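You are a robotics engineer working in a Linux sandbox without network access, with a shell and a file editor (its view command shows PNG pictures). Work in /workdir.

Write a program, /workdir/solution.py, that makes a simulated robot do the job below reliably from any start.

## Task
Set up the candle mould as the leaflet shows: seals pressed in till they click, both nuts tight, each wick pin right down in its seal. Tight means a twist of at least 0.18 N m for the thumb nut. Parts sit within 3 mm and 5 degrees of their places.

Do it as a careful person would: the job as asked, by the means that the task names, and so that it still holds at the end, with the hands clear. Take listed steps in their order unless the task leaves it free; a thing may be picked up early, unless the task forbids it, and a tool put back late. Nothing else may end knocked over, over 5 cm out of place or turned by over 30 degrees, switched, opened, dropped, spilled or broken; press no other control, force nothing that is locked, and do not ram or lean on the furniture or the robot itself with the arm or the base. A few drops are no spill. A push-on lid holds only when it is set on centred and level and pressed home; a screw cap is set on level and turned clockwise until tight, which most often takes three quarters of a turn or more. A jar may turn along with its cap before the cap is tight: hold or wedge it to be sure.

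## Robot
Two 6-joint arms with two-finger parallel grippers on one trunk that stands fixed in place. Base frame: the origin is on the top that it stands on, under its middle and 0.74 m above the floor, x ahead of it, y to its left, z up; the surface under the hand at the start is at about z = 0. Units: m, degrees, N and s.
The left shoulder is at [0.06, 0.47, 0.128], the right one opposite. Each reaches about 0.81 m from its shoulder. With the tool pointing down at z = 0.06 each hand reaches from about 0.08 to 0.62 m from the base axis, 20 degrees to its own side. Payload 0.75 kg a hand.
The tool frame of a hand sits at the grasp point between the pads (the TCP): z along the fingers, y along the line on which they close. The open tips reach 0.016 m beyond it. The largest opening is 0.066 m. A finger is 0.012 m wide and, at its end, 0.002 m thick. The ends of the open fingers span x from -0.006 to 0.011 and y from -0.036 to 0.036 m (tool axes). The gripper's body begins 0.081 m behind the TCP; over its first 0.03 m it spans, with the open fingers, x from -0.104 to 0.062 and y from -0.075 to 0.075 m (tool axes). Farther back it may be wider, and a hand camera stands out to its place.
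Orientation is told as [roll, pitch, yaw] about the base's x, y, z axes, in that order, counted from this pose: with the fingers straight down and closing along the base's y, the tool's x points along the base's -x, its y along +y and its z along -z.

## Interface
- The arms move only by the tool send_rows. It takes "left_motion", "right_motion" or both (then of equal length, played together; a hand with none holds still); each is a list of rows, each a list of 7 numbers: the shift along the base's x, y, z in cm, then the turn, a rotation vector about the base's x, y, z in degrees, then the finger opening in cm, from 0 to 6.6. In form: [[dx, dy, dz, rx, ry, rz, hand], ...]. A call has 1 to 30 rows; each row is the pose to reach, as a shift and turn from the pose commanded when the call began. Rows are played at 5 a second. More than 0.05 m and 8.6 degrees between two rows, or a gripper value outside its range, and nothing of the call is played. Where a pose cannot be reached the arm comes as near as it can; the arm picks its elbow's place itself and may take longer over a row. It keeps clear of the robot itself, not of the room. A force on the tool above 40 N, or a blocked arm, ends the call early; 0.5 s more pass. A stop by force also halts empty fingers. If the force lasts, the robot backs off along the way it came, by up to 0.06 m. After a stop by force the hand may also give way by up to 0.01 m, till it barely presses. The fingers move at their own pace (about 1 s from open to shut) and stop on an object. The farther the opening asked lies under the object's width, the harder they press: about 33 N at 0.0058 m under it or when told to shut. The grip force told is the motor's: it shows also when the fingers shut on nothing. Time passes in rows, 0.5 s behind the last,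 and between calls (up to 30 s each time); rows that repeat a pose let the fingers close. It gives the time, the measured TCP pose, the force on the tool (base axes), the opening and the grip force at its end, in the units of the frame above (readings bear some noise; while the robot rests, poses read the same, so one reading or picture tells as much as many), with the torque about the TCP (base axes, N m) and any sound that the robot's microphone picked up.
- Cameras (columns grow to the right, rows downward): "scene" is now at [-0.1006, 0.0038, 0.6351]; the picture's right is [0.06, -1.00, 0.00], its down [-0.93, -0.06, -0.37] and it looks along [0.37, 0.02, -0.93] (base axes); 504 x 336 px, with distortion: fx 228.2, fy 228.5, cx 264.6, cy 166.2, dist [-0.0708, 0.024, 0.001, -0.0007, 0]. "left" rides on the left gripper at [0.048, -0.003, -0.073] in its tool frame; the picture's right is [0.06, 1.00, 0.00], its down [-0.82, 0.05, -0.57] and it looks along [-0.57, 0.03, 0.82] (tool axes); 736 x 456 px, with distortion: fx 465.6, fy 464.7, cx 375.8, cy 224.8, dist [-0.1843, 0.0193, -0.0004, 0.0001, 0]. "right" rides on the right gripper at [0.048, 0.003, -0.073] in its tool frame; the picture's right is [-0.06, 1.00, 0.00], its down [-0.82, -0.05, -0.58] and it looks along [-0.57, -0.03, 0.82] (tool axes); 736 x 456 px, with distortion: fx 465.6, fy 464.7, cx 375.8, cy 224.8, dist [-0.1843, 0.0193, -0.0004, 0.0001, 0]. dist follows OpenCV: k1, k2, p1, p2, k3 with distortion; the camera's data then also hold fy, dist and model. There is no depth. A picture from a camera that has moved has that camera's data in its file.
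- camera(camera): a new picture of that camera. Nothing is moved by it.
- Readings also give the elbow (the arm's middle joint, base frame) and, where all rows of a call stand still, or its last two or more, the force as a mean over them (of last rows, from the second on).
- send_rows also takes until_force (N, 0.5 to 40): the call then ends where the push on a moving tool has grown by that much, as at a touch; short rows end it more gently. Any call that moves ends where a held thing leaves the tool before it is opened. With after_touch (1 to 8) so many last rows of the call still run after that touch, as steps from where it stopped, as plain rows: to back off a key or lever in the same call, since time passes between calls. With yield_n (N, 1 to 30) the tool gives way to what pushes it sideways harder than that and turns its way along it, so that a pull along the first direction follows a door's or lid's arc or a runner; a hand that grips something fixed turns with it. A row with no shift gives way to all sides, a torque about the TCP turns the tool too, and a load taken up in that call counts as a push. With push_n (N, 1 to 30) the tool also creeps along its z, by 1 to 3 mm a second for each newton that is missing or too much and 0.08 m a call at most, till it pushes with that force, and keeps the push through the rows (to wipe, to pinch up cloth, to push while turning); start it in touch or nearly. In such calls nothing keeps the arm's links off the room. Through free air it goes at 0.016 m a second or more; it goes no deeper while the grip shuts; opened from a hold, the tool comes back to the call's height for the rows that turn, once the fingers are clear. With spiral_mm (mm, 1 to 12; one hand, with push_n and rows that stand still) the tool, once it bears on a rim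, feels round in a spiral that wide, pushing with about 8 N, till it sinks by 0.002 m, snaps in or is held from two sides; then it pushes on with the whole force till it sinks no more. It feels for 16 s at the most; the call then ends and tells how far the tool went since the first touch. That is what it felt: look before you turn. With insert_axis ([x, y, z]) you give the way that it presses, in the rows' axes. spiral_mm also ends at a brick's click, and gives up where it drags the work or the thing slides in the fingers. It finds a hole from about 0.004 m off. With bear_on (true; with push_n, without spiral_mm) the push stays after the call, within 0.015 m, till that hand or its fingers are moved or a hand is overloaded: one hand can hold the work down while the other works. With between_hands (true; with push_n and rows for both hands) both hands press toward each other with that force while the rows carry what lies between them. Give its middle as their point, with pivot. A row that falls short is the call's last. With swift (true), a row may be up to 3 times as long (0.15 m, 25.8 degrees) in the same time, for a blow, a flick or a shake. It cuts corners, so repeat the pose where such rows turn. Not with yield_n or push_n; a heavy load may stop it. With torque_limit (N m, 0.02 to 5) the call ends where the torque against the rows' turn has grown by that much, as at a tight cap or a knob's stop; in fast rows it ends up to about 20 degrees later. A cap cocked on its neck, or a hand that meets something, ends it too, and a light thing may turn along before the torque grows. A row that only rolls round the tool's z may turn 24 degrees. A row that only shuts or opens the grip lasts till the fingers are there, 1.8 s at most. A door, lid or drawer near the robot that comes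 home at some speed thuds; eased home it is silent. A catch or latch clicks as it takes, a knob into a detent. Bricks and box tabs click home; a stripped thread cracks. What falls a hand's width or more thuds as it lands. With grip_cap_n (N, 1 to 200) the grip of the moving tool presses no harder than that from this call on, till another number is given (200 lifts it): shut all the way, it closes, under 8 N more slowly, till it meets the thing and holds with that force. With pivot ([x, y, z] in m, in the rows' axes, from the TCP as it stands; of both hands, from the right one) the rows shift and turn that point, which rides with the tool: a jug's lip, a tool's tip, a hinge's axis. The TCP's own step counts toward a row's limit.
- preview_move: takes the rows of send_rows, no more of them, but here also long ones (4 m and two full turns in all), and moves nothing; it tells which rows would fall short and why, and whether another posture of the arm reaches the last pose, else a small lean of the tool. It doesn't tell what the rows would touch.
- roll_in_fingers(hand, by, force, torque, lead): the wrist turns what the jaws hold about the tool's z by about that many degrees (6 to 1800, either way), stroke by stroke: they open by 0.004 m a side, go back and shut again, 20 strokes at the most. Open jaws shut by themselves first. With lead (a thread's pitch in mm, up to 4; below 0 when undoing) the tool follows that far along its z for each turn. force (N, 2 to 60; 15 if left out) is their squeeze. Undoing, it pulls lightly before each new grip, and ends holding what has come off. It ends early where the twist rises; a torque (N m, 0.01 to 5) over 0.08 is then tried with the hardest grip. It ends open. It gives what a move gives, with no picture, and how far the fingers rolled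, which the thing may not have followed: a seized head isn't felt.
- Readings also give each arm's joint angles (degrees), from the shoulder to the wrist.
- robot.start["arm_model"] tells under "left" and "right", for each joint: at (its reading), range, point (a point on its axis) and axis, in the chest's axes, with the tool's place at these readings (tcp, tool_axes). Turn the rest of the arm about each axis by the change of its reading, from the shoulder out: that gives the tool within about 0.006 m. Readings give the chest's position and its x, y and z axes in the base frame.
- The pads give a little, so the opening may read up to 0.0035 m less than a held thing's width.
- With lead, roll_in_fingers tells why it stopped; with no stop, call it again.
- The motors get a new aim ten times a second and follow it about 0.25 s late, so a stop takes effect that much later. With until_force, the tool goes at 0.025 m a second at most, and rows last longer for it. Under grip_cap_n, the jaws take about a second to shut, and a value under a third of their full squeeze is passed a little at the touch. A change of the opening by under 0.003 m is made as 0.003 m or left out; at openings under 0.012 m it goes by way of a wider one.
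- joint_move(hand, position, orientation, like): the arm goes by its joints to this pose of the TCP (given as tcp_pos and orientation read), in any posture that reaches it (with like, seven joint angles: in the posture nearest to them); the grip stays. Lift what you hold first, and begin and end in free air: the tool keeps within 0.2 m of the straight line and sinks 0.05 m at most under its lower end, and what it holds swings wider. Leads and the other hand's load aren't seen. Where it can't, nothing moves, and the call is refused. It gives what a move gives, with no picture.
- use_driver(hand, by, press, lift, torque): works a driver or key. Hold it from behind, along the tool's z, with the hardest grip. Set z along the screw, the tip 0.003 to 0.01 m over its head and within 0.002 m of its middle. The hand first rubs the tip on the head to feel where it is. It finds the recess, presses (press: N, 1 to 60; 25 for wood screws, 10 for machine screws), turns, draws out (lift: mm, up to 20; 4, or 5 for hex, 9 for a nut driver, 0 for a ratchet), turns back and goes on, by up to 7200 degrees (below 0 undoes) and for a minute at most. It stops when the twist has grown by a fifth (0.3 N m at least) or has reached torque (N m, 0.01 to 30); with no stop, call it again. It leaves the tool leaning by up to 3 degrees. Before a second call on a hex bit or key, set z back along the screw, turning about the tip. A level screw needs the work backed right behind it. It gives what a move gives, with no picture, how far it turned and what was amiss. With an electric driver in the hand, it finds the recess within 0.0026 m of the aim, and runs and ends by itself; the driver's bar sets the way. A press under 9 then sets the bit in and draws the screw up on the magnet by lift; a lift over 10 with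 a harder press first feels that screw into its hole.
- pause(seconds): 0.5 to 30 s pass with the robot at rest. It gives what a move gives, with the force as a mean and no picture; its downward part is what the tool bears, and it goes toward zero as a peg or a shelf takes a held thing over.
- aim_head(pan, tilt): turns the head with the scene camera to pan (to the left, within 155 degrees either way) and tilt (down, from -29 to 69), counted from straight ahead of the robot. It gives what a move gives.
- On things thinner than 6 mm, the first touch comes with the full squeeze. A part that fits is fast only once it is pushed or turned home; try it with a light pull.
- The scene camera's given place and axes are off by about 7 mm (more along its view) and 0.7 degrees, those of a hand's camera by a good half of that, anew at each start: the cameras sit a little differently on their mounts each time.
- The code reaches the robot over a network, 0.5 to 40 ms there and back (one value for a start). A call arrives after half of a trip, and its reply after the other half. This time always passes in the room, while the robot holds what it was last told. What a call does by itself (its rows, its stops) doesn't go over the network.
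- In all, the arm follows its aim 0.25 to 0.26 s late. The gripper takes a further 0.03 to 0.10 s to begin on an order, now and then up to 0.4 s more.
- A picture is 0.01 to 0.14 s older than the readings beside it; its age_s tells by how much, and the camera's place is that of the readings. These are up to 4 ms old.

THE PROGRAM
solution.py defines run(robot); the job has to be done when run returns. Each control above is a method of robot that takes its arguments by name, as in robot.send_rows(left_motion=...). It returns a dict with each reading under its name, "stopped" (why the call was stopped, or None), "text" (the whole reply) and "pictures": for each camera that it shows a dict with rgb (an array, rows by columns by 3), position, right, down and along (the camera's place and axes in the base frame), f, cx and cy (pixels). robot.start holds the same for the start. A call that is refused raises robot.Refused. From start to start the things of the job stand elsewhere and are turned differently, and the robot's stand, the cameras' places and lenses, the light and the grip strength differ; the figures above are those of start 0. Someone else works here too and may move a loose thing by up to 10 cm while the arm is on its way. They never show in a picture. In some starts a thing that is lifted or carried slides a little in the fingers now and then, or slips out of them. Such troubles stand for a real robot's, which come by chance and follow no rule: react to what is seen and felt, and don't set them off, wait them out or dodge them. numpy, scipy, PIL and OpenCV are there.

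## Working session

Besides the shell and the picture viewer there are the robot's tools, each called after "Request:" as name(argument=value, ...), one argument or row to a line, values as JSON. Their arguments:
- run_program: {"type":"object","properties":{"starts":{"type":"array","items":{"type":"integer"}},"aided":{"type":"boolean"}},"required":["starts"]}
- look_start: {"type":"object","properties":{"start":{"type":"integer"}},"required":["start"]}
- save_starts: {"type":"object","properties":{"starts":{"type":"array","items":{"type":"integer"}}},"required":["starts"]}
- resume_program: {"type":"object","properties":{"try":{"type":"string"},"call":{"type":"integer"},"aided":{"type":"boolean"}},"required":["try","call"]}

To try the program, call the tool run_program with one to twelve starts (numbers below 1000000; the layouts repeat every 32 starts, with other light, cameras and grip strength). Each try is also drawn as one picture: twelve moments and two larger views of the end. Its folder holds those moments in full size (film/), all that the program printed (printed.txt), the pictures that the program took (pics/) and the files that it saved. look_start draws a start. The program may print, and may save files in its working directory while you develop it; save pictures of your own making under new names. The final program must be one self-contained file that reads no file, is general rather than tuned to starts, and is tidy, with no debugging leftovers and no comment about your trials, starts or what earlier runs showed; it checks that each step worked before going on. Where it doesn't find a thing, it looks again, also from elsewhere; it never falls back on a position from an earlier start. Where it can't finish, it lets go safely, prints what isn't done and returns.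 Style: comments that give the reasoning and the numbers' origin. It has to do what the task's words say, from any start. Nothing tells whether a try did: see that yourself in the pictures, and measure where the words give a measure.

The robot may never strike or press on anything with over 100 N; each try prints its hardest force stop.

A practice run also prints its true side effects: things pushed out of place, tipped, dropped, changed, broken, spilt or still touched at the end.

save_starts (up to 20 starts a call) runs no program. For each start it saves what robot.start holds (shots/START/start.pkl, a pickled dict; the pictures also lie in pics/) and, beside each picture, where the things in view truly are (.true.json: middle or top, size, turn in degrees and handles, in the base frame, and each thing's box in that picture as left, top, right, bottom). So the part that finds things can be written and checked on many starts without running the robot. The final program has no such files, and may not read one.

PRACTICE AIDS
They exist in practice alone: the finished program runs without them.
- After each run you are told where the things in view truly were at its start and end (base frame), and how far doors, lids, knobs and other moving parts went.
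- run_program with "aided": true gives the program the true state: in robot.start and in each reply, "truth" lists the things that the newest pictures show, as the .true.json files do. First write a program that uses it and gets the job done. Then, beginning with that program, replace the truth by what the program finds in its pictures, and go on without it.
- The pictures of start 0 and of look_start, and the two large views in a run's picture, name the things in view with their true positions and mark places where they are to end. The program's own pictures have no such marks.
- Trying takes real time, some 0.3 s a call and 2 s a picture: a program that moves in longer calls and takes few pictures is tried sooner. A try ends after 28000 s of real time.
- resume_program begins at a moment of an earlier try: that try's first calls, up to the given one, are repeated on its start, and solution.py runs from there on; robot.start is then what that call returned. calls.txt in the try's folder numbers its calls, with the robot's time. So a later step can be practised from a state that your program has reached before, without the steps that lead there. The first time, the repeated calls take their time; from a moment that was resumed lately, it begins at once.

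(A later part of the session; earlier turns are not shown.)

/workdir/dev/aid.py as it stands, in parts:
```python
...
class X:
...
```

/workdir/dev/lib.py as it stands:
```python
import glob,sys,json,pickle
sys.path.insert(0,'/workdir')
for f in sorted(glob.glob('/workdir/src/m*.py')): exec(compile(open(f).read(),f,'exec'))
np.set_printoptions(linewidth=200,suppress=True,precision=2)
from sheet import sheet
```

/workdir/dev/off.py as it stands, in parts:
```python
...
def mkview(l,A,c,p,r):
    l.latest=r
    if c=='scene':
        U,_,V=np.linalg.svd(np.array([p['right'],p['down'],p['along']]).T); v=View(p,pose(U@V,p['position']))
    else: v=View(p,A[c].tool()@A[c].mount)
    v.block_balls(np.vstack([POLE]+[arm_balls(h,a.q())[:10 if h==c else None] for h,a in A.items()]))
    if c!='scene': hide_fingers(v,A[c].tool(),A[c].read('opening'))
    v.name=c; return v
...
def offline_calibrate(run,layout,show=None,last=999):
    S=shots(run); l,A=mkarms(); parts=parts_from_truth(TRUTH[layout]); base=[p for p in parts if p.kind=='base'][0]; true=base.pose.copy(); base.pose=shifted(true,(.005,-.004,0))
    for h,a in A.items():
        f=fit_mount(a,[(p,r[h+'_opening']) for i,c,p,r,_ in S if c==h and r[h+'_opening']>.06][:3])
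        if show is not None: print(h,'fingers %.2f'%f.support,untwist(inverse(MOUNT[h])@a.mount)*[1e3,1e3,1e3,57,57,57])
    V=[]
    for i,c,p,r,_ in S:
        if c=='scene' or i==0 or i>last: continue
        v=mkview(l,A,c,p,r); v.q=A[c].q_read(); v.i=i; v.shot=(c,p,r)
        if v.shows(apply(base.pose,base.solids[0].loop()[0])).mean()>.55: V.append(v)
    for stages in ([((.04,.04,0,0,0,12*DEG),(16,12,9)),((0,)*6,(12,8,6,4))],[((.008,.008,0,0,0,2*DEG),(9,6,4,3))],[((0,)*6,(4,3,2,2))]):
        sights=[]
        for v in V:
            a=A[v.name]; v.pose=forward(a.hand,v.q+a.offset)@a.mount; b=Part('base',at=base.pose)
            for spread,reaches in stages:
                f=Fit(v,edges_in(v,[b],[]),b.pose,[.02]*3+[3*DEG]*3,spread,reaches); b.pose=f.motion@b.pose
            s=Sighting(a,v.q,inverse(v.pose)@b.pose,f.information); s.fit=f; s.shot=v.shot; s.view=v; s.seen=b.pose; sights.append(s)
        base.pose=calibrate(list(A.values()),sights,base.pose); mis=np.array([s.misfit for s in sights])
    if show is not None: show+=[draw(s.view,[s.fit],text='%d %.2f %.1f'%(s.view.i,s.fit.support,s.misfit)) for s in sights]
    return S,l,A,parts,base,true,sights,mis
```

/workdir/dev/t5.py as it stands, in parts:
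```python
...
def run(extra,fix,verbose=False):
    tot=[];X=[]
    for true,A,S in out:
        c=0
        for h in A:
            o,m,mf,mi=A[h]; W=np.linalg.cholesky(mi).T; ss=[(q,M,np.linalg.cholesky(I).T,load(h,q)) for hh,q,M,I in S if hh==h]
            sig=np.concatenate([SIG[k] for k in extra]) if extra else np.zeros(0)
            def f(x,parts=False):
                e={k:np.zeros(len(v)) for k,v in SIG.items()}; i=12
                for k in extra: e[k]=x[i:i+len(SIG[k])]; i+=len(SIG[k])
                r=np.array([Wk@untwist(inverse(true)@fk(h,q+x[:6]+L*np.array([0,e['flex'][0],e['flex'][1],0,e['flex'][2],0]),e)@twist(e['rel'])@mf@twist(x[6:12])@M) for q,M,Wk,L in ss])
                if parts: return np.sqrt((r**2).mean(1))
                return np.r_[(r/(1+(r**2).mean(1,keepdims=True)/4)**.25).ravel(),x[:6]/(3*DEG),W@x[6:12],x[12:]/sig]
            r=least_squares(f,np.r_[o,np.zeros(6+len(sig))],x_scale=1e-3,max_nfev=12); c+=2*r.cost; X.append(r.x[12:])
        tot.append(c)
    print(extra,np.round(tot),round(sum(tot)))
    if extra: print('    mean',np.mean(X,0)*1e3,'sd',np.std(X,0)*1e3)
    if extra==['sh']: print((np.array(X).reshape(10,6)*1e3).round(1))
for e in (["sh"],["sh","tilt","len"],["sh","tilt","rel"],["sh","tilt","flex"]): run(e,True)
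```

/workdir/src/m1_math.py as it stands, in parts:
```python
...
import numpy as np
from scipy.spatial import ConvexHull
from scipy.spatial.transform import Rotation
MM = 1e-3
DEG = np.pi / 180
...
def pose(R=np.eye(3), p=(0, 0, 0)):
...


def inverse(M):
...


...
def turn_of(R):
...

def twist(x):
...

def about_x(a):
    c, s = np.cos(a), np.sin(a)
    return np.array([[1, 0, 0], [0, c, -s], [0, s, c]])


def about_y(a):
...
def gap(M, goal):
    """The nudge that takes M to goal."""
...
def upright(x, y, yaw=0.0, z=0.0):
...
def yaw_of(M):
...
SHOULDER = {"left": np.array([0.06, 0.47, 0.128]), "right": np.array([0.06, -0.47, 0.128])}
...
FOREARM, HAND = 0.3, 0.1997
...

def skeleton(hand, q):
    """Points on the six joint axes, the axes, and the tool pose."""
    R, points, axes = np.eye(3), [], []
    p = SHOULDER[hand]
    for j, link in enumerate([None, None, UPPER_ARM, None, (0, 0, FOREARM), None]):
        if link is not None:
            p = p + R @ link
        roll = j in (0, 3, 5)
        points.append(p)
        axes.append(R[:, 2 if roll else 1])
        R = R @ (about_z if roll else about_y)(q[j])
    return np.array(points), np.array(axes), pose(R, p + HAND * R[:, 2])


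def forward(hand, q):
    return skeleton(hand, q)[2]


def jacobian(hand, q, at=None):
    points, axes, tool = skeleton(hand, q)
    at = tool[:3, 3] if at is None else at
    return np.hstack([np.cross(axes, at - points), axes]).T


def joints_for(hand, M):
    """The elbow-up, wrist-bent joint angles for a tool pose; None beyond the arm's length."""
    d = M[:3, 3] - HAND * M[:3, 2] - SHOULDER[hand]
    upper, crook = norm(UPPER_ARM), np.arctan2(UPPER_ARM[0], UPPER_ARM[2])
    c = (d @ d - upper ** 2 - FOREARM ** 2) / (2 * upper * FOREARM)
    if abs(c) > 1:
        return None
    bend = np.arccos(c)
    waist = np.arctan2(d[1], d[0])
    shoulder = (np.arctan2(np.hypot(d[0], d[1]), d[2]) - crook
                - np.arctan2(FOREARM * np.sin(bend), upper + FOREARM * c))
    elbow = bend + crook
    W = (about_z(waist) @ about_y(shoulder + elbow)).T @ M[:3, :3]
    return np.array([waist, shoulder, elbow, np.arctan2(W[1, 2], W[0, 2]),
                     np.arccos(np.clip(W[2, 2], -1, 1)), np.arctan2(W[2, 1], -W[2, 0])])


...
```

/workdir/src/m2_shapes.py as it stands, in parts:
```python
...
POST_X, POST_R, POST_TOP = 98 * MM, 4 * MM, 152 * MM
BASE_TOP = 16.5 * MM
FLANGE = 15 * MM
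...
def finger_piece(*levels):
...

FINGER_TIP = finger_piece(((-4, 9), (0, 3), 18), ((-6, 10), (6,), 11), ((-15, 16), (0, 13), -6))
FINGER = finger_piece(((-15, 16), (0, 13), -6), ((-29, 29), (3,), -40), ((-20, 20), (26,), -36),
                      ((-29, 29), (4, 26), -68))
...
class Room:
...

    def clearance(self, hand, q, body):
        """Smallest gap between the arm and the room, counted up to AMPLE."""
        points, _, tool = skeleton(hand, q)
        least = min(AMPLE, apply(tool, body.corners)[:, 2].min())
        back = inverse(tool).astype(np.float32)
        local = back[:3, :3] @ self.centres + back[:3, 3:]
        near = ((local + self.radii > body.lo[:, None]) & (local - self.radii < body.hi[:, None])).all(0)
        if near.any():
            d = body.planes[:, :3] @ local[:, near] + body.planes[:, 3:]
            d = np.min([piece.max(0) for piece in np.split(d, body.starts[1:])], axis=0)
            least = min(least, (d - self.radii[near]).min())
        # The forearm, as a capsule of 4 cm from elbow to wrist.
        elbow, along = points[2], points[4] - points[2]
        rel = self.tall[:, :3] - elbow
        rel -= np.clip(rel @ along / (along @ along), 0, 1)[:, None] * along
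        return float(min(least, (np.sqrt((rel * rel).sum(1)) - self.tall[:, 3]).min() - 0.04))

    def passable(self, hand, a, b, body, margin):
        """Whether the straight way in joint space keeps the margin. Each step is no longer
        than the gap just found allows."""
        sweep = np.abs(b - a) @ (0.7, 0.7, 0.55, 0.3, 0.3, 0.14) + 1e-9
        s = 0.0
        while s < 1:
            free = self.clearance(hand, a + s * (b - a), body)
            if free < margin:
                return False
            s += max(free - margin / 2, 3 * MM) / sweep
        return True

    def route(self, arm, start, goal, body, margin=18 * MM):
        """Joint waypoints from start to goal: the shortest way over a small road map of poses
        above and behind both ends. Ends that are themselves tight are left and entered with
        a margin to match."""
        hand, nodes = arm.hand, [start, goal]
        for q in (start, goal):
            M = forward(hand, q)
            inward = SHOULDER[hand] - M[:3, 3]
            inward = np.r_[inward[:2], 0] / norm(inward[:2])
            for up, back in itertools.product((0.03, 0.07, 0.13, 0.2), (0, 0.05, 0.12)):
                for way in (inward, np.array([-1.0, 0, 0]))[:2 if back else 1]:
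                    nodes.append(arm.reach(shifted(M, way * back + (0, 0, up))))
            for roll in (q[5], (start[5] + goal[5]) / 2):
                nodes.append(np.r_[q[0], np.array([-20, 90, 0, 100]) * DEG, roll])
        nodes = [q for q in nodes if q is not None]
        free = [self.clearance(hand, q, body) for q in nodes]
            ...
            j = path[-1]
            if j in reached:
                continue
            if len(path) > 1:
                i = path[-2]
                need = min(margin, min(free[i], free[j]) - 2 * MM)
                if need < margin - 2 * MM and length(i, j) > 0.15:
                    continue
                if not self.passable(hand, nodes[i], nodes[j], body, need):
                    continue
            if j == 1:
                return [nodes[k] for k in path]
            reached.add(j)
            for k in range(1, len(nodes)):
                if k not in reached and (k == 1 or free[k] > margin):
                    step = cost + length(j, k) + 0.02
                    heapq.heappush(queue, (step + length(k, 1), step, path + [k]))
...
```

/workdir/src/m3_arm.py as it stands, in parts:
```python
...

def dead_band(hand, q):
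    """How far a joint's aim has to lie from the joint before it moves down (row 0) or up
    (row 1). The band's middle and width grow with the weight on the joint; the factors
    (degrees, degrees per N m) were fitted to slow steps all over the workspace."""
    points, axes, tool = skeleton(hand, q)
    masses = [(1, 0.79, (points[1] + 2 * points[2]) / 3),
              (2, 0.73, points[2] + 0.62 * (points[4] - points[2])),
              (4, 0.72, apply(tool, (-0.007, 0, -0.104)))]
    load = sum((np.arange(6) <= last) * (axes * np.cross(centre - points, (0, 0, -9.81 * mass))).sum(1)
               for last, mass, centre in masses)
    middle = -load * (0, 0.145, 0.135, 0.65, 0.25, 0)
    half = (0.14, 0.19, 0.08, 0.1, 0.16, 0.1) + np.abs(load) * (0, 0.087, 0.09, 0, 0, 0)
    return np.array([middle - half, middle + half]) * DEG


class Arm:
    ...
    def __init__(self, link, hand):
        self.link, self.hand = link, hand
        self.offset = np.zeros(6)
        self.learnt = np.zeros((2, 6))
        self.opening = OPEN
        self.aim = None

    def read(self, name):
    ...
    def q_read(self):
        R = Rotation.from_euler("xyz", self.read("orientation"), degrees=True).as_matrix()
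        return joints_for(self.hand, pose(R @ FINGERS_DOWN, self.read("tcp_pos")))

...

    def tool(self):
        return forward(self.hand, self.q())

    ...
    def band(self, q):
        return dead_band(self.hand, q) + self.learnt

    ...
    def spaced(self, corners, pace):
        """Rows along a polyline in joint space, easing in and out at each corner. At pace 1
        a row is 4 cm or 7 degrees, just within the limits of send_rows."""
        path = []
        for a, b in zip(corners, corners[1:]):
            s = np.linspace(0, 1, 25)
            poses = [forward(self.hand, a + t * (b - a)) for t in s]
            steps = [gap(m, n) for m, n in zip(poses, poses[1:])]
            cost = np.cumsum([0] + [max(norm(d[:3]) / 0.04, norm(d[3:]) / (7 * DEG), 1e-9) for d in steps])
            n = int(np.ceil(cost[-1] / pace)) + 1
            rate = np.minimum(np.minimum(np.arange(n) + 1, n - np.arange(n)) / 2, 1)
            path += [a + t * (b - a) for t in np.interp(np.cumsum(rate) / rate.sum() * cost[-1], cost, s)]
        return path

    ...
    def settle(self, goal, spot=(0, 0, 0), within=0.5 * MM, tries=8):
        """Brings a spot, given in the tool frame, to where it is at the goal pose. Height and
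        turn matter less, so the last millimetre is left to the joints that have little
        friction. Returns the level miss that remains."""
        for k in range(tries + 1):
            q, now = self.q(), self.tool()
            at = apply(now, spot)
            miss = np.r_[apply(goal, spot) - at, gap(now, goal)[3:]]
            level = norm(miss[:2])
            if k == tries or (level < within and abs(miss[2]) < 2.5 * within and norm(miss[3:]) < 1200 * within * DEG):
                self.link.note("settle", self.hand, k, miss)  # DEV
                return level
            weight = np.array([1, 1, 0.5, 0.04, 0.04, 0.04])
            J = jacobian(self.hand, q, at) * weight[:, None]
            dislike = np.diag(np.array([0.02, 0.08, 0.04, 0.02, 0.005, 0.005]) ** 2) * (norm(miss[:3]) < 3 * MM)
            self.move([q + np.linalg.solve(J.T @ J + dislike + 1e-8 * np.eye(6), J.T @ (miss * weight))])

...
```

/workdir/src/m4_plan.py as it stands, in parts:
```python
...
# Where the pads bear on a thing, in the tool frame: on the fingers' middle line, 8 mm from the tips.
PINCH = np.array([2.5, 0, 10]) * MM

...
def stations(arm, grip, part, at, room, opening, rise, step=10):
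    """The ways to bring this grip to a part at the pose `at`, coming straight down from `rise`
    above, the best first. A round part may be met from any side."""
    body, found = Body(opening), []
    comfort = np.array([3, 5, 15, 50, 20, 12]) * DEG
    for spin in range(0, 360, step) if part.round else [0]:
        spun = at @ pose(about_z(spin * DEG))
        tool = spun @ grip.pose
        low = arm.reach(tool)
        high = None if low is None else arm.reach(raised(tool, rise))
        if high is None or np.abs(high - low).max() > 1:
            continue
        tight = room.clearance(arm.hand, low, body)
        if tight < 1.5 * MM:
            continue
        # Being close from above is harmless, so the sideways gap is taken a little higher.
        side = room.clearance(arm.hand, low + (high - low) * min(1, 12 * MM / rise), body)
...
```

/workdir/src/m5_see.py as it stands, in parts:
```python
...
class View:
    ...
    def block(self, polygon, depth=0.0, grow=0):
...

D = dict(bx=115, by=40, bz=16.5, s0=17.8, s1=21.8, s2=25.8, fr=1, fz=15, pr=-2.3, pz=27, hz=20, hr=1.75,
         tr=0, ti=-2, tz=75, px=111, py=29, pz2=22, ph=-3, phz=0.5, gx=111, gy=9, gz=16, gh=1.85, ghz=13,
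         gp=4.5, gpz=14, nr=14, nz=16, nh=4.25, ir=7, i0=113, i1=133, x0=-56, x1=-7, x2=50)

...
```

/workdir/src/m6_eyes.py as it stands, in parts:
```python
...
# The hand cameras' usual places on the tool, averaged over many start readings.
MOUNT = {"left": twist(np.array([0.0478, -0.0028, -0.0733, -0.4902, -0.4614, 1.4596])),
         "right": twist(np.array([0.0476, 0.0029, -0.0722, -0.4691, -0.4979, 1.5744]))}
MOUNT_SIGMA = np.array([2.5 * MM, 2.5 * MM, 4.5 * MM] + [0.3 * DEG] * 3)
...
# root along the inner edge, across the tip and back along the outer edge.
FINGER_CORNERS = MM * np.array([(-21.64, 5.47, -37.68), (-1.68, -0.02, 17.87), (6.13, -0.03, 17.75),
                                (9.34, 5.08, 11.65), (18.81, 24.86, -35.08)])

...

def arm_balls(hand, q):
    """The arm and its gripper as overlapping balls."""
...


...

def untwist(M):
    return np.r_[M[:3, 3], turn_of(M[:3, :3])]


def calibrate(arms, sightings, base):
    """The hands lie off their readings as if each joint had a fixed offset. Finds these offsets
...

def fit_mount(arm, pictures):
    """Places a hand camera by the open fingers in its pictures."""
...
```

```bash
cd /workdir && python3 - <<'E'
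import re
s=open('src/m1_math.py').read()
s=s.replace('''def skeleton(hand, q):
    """Points on the six joint axes, the axes, and the tool pose."""
    R, points, axes = np.eye(3), [], []
    p = SHOULDER[hand]
''','''def skeleton(shoulder, q):
    """Points on the six joint axes, the axes, and the tool pose, given the shoulder's pose."""
    R, p, points, axes = shoulder[:3, :3], shoulder[:3, 3], [], []
''').replace('''def forward(hand, q):
    return skeleton(hand, q)[2]''','''def forward(shoulder, q):
    return skeleton(shoulder, q)[2]''').replace('''def jacobian(hand, q, at=None):
    points, axes, tool = skeleton(hand, q)''','''def jacobian(shoulder, q, at=None):
    points, axes, tool = skeleton(shoulder, q)''').replace("def joints_for(hand, M):","def joints_for(shoulder, M):").replace("    d = M[:3, 3] - HAND * M[:3, 2] - SHOULDER[hand]\n","    M = inverse(shoulder) @ M\n    d = M[:3, 3] - HAND * M[:3, 2]\n")
s=s.replace("    shoulder = (np.arctan2(np.hypot(d[0], d[1]), d[2]) - crook\n                - np","    lift = (np.arctan2(np.hypot(d[0], d[1]), d[2]) - crook\n            - np").replace("about_y(shoulder + elbow)","about_y(lift + elbow)").replace("[waist, shoulder, elbow,","[waist, lift, elbow,")
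s=s.replace('''def about_x(a):''','''def untwist(M):
    return np.r_[M[:3, 3], turn_of(M[:3, :3])]


def about_x(a):''')
open('src/m1_math.py','w').write(s)
s=open('src/m2_shapes.py').read()
s=s.replace("def clearance(self, hand, q, body)","def clearance(self, arm, q, body)").replace("skeleton(hand, q)","skeleton(arm.shoulder, q)").replace("def passable(self, hand,","def passable(self, arm,").replace("self.clearance(hand,","self.clearance(arm,").replace("self.passable(hand,","self.passable(arm,").replace("hand, nodes = arm.hand, [start, goal]","nodes = [start, goal]").replace("forward(hand, q)","arm.tool(q)").replace("SHOULDER[hand] - M","arm.shoulder[:3, 3] - M")
s=s.replace("BASE_TOP = 16.5 * MM","BASE_TOP = 16 * MM")
open('src/m2_shapes.py','w').write(s)
s=open('src/m3_arm.py').read()
s=s.replace("def dead_band(hand, q)","def dead_band(shoulder, q)").replace("skeleton(hand, q)","skeleton(shoulder, q)")
s=s.replace("        self.offset = np.zeros(6)\n","        self.nominal = self.shoulder = pose(p=SHOULDER[hand])\n        self.offset = np.zeros(6)\n")
s=s.replace("joints_for(self.hand, pose(R @","joints_for(self.nominal, pose(R @").replace('''    def tool(self):
        return forward(self.hand, self.q())''','''    def tool(self, q=None):
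        return forward(self.shoulder, self.q() if q is None else q)''')
s=s.replace("forward(self.hand, a + t * (b - a))","self.tool(a + t * (b - a))").replace("forward(self.hand,","forward(self.nominal,").replace("joints_for(self.hand,","joints_for(self.shoulder,").replace("dead_band(self.hand,","dead_band(self.shoulder,").replace("jacobian(self.hand,","jacobian(self.shoulder,")
open('src/m3_arm.py','w').write(s)
s=open('src/m4_plan.py').read().replace("room.clearance(arm.hand,","room.clearance(arm,"); open('src/m4_plan.py','w').write(s)
s=open('src/m5_see.py').read().replace("bx=115, by=40, bz=16.5","bx=115.4, by=40.2, bz=16").replace("x0=-56, x1=-7, x2=50","x0=-56.1, x1=-7.05, x2=50"); open('src/m5_see.py','w').write(s)
s=open('src/m6_eyes.py').read()
s=s.replace("def arm_balls(hand, q):","def arm_balls(arm):").replace("skeleton(hand, q)","skeleton(arm.shoulder, arm.q())")
a=s.index("def untwist"); b=s.index("def fit_mount")
s=s[:a]+'''def carry_twist(M):
    """Turns a small twist in the frame M into one in the outer frame."""
    R = M[:3, :3]
    return np.block([[R, np.cross(M[:3, 3], R.T).T], [0 * R, R]])


def calibrate(arms, sightings, base):
    """The hands lie off their readings as if each joint had a fixed offset and each shoulder
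    sat a little askew. Finds these errors and the cameras' mounts so that all sightings show
    the base in one place, level on the top, and returns that place. The spreads of the errors
    are those seen over many calibrations."""
    offset_prior = np.diag((np.array([1, 0.5, 0.5, 2.5, 1.5, 2.5]) * DEG) ** -2)
    shoulder_prior = np.diag(np.array([5 * MM, 4 * MM, 1.5 * MM, 0.3 * DEG, 0.3 * DEG, 1e-5]) ** -2)
    base_prior = np.diag(np.array([0.1, 0.1, 0.2 * MM, 0.02 * DEG, 0.02 * DEG, 1]) ** -2)
    for _ in range(8):
        priors = [(base_prior, untwist(inverse(upright(*base[:2, 3], yaw_of(base))) @ base))]
        for arm in arms:
            priors += [(offset_prior, arm.offset), (shoulder_prior, untwist(inverse(arm.nominal) @ arm.shoulder)),
                       (arm.mount_information, untwist(inverse(arm.mount_by_fingers) @ arm.mount))]
        H, g = block_diag(*[W for W, _ in priors]), np.concatenate([W @ x for W, x in priors])
        for s in sightings:
            arm, q = s.arm, s.q_read + s.arm.offset
            camera = inverse(base) @ arm.tool(q) @ arm.mount
            miss = untwist(camera @ s.in_camera)
            J, first = np.zeros((6, len(g))), 6 + 18 * arms.index(arm)
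            J[:, :6] = -np.eye(6)
            J[:, first:first + 18] = np.hstack([jacobian(inverse(base) @ arm.shoulder, q, np.zeros(3)),
                                                carry_twist(inverse(base) @ arm.shoulder), carry_twist(camera)])
            s.misfit = np.sqrt(miss @ s.information @ miss / 6)
            weighted = J.T @ s.information / (1 + (s.misfit / 2) ** 2)
            H, g = H + weighted @ J, g + weighted @ miss
        step = -np.linalg.solve(H, g).reshape(-1, 6)
        base = base @ twist(step[0])
        for arm, (joints, shoulder, mount) in zip(arms, step[1:].reshape(-1, 3, 6)):
            arm.offset = arm.offset + joints
            arm.shoulder, arm.mount = arm.shoulder @ twist(shoulder), arm.mount @ twist(mount)
    return base


'''+s[b:]
open('src/m6_eyes.py','w').write(s)
s=open('src/m1_math.py').read().replace("from scipy.spatial import ConvexHull","from scipy.linalg import block_diag\nfrom scipy.spatial import ConvexHull"); open('src/m1_math.py','w').write(s)
s=open('dev/off.py').read().replace("arm_balls(h,a.q())","arm_balls(a)").replace("forward(a.hand,v.q+a.offset)","a.tool(v.q+a.offset)"); open('dev/off.py','w').write(s)
E
grep -n "hand" src/m2_shapes.py src/m4_plan.py | head; cat > dev/t6.py <<'E'
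from off import *
U=np.array([1e3,1e3,1e3,57.3,57.3,57.3])
S,l,A,parts,base,true,sights,mis=offline_calibrate('007_start3',3,None,92)
print(mis.round(1),gap(true,base.pose)*U)
for a in A.values(): print(a.offset/DEG,untwist(inverse(a.nominal)@a.shoulder)*U,untwist(inverse(a.mount_by_fingers)@a.mount)*U)
pickle.dump(({h:(a.offset,a.shoulder,a.mount) for h,a in A.items()},base.pose),open('cal3.pkl','wb'))
rng=np.random.default_rng(0)
for n in(4,6,9):
  E=[]
  for rep in range(10):
    for a in A.values(): a.offset=np.zeros(6); a.shoulder=a.nominal; a.mount=a.mount_by_fingers
    sub=[s for a in A.values() for s in rng.choice([s for s in sights if s.arm is a],n,replace=False)]
    B=calibrate(list(A.values()),sub,true)
    E+=[untwist(inverse(B)@s.arm.tool(s.q_read+s.arm.offset)@s.arm.mount@s.in_camera)*U for s in sights if s not in sub]
  print(n,np.sqrt(np.mean(np.square(E),0)),np.median(np.abs(E),0))
for s in (0,1,4,7,8,12,14,20,25,30):
    S,l,A,parts,base,true,sights,mis=offline_calibrate(f'020_start{s}',s)
    print(s,'base err',gap(true,base.pose)*U,'mis',mis.round(1),*[(untwist(inverse(a.nominal)@a.shoulder)*U)[2:5].round(1) for a in A.values()])
E
cd dev; python3 t6.py
```

```text
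src/m2_shapes.py:129:# hand took. A finger is given for the +y side, with y counted from its pad.
src/m2_shapes.py:139:                Box((22, 62), (-11, 11), (-92, -70)).corners(),        # hand camera
src/m4_plan.py:70:        strain = np.maximum(1 - np.minimum(leeway(arm.hand, low), leeway(arm.hand, high)) / comfort, 0)
[0.6 1.  0.5 1.  1.1 0.4 0.8 0.4 0.7 0.6 0.7 0.4 0.5 0.6 0.2 1.2 0.4 0.5 0.9 0.3 0.6 0.3 0.9 0.3 0.9 1.1 1.  0.6 0.9 0.6 0.7 0.5 0.7 0.7 0.8 0.9 0.5 1.  0.5 1.  0.9 1.3 0.5 0.6] [ 1.74 -1.3  -0.04 -0.   -0.   -0.07]
[-0.02 -0.14  0.04  0.09 -0.31 -4.31] [ 0.74 -1.42  2.16  0.27  0.17 -0.  ] [ 0.08  0.17 -0.05  0.11 -0.05 -0.  ]
[ 0.55 -0.14 -0.14 -2.14 -0.36  1.61] [-0.81  1.5  -0.09 -0.44  0.06  0.  ] [-0.26 -0.12 -0.02 -0.1   0.15  0.02]
4 [0.56 0.41 0.69 0.15 0.19 0.08] [0.27 0.29 0.41 0.08 0.12 0.05]
6 [0.51 0.38 0.61 0.13 0.17 0.08] [0.26 0.26 0.33 0.06 0.1  0.05]
9 [0.45 0.33 0.6  0.14 0.16 0.08] [0.23 0.24 0.36 0.07 0.09 0.05]
0 base err [ 0.42 -1.56 -0.02  0.    0.   -0.75] mis [0.8 1.1 0.7 6.4 0.8 0.5 1.1 0.9 4.7 1.2 1.  1.2] [ 0.9  0.2 -0. ] [ 0.  -0.5 -0.1]
1 base err [ 5.7   2.12  0.01 -0.    0.    0.26] mis [1.  1.  0.9 0.8 1.2 1.5 0.8 1.  1.2 1. ] [0.4 0.4 0.2] [-1.1 -0.7 -0.1]
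4 base err [-3.34 -0.44  0.   -0.   -0.    0.18] mis [0.7 0.4 1.3 1.3 0.8 1.6 1.3 1.  0.9 0.6] [1.2 0.2 0.2] [-1.4 -0.5  0.6]
7 base err [ 2.03  4.01 -0.    0.   -0.    0.27] mis [0.7 0.7 0.8 1.  1.1 0.9 0.5 0.8 0.7 0.8] [ 0.3  0.2 -0.3] [-0.1 -0.3  0.3]
8 base err [-4.11 -3.53  0.02  0.   -0.   -0.23] mis [0.8 0.7 0.9 0.9 0.6 1.7 0.8 1.1 1.3 0.8] [-0.1  0.2  0.3] [-1.1 -0.6  0.3]
12 base err [-3.97 -2.6   0.01  0.   -0.   -0.43] mis [1.  0.6 1.1 0.9 1.3 1.2 0.7 1.2 1.3 0.8] [0.5 0.3 0. ] [-1.1 -0.9  0.1]
14 base err [ 1.48  1.7   0.01 -0.   -0.   -0.46] mis [1.  0.7 0.8 0.7 0.8 1.  0.6 1.1 1.1 0.6] [ 0.2  0.3 -0. ] [-0.6 -0.1  0.6]
20 base err [ 2.8   1.56  0.02 -0.   -0.   -0.2 ] mis [1.1 0.4 1.  1.5 0.7 1.5 0.8 1.3 1.2 0.8] [-0.4  0.6 -0.2] [-0.8 -0.3  0.4]
25 base err [ 3.66  1.6  -0.02 -0.   -0.   -0.28] mis [0.4 0.5 0.7 0.8 1.1 0.6 0.3 0.9 1.1 0.8] [ 1.1 -0.1  0. ] [-0.  -0.2  0.2]
30 base err [ 1.78  2.24  0.03 -0.   -0.   -0.03] mis [0.9 0.8 0.8 0.8 1.8 1.2 0.6 0.8 1.1 0.6] [0.2 0.4 0.1] [-1.8 -0.1  0.6]
```

```bash
cd /workdir/dev && cat > t4b.py <<'E'
from off import *
out=[]
for run,s,last in [(f'020_start{s}',s,999) for s in (1,4,7,8,12,14,20,25,30)]+[('007_start3',3,92)]:
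    S,l,A,parts,base,true,sights,mis=offline_calibrate(run,s,None,last)
    out.append((true,{h:(a.offset,a.mount,a.mount_by_fingers,a.mount_information) for h,a in A.items()},[(x.arm.hand,x.q_read,x.in_camera,x.information) for x in sights]))
pickle.dump(out,open('sights.pkl','wb'))
E
python3 t4b.py; python3 - <<'E'
s=open('t5.py').read()
s=s.replace("skeleton(hand, q)","skeleton(pose(p=SHOULDER[hand]), q)")
a=s.index("    if extra: print('    mean'")
s=s[:a]+'''    if extra:
        for k in(0,1): print('    mean',(np.mean(X[k::2],0)*1e3).round(1),'sd',(np.std(X[k::2],0)*1e3).round(1))
for e in (["sh"],["sh","tilt"],["sh","flex"],["sh","rel"],["sh","len"],["sh","tilt","flex"],["sh","tilt","rel"]): run(e,True)
'''
open('t5.py','w').write(s)
E
python3 t5.py
```

```text
['sh'] [106. 108.  61.  91. 110.  82. 103.  47. 100. 150.] 957
    mean [-2.  -0.7  0.8] sd [5.3 2.7 1. ]
    mean [ 0.8 -1.9 -1.4] sd [5.1 3.8 0.8]
['sh', 'tilt'] [ 72.  78.  48.  72.  77.  56.  73.  44.  67. 142.] 728
    mean [-1.5 -0.6  0.8  4.9  1.1  0. ] sd [4.5 2.1 1.  3.2 3.4 0.1]
    mean [ 0.1 -1.1 -1.2 -8.1  5.7  0. ] sd [4.2 3.2 0.8 4.1 4.5 0.1]
['sh', 'flex'] [ 74.  85.  58.  67.  83.  74.  85.  43.  90. 147.] 805
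    mean [-2.1  0.2  1.3 -0.4  1.   1.4] sd [5.4 2.6 0.8 0.3 0.6 0.4]
    mean [ 0.7 -2.9 -0.8 -0.9  0.4  1.2] sd [5.1 3.7 0.8 0.5 1.4 1. ]
['sh', 'rel'] [ 62.  60.  44.  37.  56.  48.  58.  28.  57. 118.] 568
    mean [-2.2 -1.7 -1.5  0.5  0.1 -2.3  0.5 -0.9  0.1] sd [5.9 3.1 1.1 0.5 0.3 0.5 1.8 2.  0.3]
    mean [ 1.4 -0.9 -3.6  0.4  0.3 -2.4 -2.6 -1.5 -0. ] sd [5.1 3.3 0.7 0.5 0.3 0.4 2.  2.  0.3]
['sh', 'len'] [ 68.  75.  50.  44.  65.  60.  67.  33.  73. 130.] 666
    mean [-2.7 -0.1 -1.2  1.2  0.9 -0.7] sd [5.4 2.6 1.  0.6 0.6 0.7]
    mean [ 0.5 -1.8 -2.7  0.3  1.  -1.4] sd [5.  3.6 0.7 0.7 1.2 1. ]
['sh', 'tilt', 'flex'] [ 51.  60.  45.  55.  62.  46.  59.  40.  57. 139.] 614
    mean [-1.6  0.3  1.2  4.7  1.   0.  -0.4  1.1  1.3] sd [4.6 1.9 0.8 2.8 3.2 0.1 0.3 0.4 0.5]
    mean [-0.1 -2.  -0.6 -5.8  5.3  0.  -0.8  0.9  1.2] sd [4.2 3.1 0.5 3.6 4.5 0.1 0.4 0.6 0.6]
['sh', 'tilt', 'rel'] [ 39.  44.  32.  30.  40.  32.  33.  27.  35. 115.] 427
    mean [-0.9 -1.1 -1.7  3.8 -0.8  0.   0.4  0.1 -2.3  1.2 -0.8  0.1] sd [5.2 2.5 1.  2.4 2.7 0.1 0.4 0.3 0.3 1.1 1.8 0.3]
    mean [ 0.9 -0.5 -3.1 -4.9  3.8  0.   0.2  0.2 -2.1 -2.3 -0.8 -0. ] sd [4.3 2.9 0.5 3.4 4.1 0.1 0.4 0.1 0.4 0.8 1.4 0.3]
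```

```bash
cd /workdir && python3 - <<'E'
s=open('src/m6_eyes.py').read()
s=s.replace("[0.0478, -0.0028, -0.0733,","[0.0481, -0.0028, -0.075,").replace("[0.0476, 0.0029, -0.0722,","[0.0481, 0.0029, -0.075,")
s=s.replace("""[(-21.64, 5.47, -37.68), (-1.68, -0.02, 17.87), (6.13, -0.03, 17.75),
                                (9.34, 5.08, 11.65), (18.81, 24.86, -35.08)]""","""[(-21.3, 5.47, -39.88), (-1.34, -0.02, 15.67), (6.47, -0.03, 15.55),
                                (9.68, 5.08, 9.45), (19.15, 24.86, -37.28)]""")
s=s.replace("[5 * MM, 4 * MM, 1.5 * MM, 0.3 * DEG, 0.3 * DEG, 1e-5]","[5 * MM, 4 * MM, 3 * MM, 0.35 * DEG, 0.3 * DEG, 1e-5]")
open('src/m6_eyes.py','w').write(s)
s=open('src/m2_shapes.py').read()
s=s.replace("finger_piece(((-4, 9), (0, 3), 18), ((-6, 10), (6,), 11), ((-15, 16), (0, 13), -6))","finger_piece(((-4, 9), (0, 3), 16), ((-6, 10), (6,), 9), ((-15, 16), (0, 13), -8))")
s=s.replace("finger_piece(((-15, 16), (0, 13), -6), ((-29, 29), (3,), -40), ((-20, 20), (26,), -36),","finger_piece(((-15, 16), (0, 13), -8), ((-29, 29), (3,), -41), ((-20, 20), (26,), -37),")
open('src/m2_shapes.py','w').write(s)
s=open('src/m4_plan.py').read().replace("[2.5, 0, 10]","[2.5, 0, 8]"); open('src/m4_plan.py','w').write(s)
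E
cd dev; python3 t6.py
```

```text
[0.4 1.  0.4 0.9 1.1 0.5 0.7 0.3 0.6 0.5 0.6 0.4 0.5 0.6 0.2 1.1 0.4 0.6 0.9 0.3 0.6 0.4 0.8 0.4 0.9 1.1 1.  0.8 0.9 0.5 0.6 0.5 0.7 0.5 0.8 0.9 0.5 0.9 0.7 0.8 0.9 1.2 0.6 0.6] [ 1.94 -1.31  0.02 -0.   -0.   -0.07]
[-0.   -0.09 -0.21  0.1  -0.13 -4.3 ] [ 0.8  -1.44 -0.26  0.32  0.23 -0.  ] [ 0.08  0.1  -0.    0.07 -0.05 -0.  ]
[ 0.53 -0.12 -0.49 -2.14 -0.06  1.6 ] [-0.78  1.49 -3.3  -0.51  0.09  0.  ] [-0.28 -0.2   0.03 -0.15  0.16  0.02]
4 [0.52 0.44 0.64 0.14 0.18 0.08] [0.28 0.22 0.36 0.07 0.13 0.05]
6 [0.44 0.37 0.58 0.13 0.17 0.08] [0.22 0.23 0.3  0.06 0.1  0.05]
9 [0.4  0.31 0.56 0.15 0.16 0.08] [0.21 0.18 0.36 0.07 0.1  0.05]
0 base err [ 0.77 -1.85  0.01  0.    0.   -0.73] mis [0.7 0.7 0.7 6.6 0.6 0.4 0.5 0.3 4.8 0.9 0.4 1. ] [-0.7  0.2 -0.1] [-2.1 -0.5 -0.1]
1 base err [5.28 1.85 0.02 0.   0.   0.3 ] mis [0.7 0.9 0.5 0.4 1.1 0.9 0.5 0.6 0.4 0.8] [-1.5  0.4  0.2] [-2.4 -0.6 -0.2]
4 base err [-3.75 -0.62  0.02 -0.   -0.    0.23] mis [0.5 0.8 0.8 1.  0.6 0.9 0.9 1.  0.6 0.5] [-0.7  0.2  0.1] [-2.9 -0.3  0.6]
7 base err [ 2.03  3.51  0.01 -0.   -0.    0.3 ] mis [0.4 0.4 0.5 0.7 1.2 0.9 0.6 0.7 0.7 0.7] [-1.1  0.3 -0.2] [-2.2 -0.3  0.3]
8 base err [-4.73 -3.76  0.02  0.   -0.   -0.18] mis [0.5 0.8 0.5 0.7 0.3 0.7 0.5 0.5 0.5 0.4] [-2.3  0.2  0.2] [-2.6 -0.5  0.2]
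12 base err [-4.61 -2.84  0.02  0.    0.   -0.37] mis [0.7 0.6 0.6 0.4 1.1 0.5 0.6 0.9 0.5 0.7] [-1.4  0.3 -0. ] [-2.4 -0.7  0.1]
14 base err [ 1.85  1.52  0.02 -0.   -0.   -0.57] mis [0.4 0.6 0.6 0.6 0.6 0.7 0.3 0.5 0.8 0.5] [-1.1  0.3  0. ] [-2.5  0.   0.5]
20 base err [ 2.32  1.26  0.02 -0.    0.   -0.15] mis [0.8 0.6 0.6 0.8 0.6 0.5 0.6 0.6 0.4 0.8] [-2.5  0.7 -0.2] [-2.3 -0.2  0.4]
25 base err [ 2.33  0.89  0.01 -0.   -0.   -0.11] mis [0.8 0.3 0.3 0.8 0.5 1.1 0.8 0.3 0.8 0.8 0.3] [-0.   0.1  0. ] [-2.  -0.2  0.2]
30 base err [ 1.18  1.96  0.02 -0.   -0.    0.01] mis [0.7 0.6 0.5 0.4 1.7 0.7 0.2 0.4 0.6 0.5] [-1.9  0.4 -0. ] [-3.3  0.   0.5]
```

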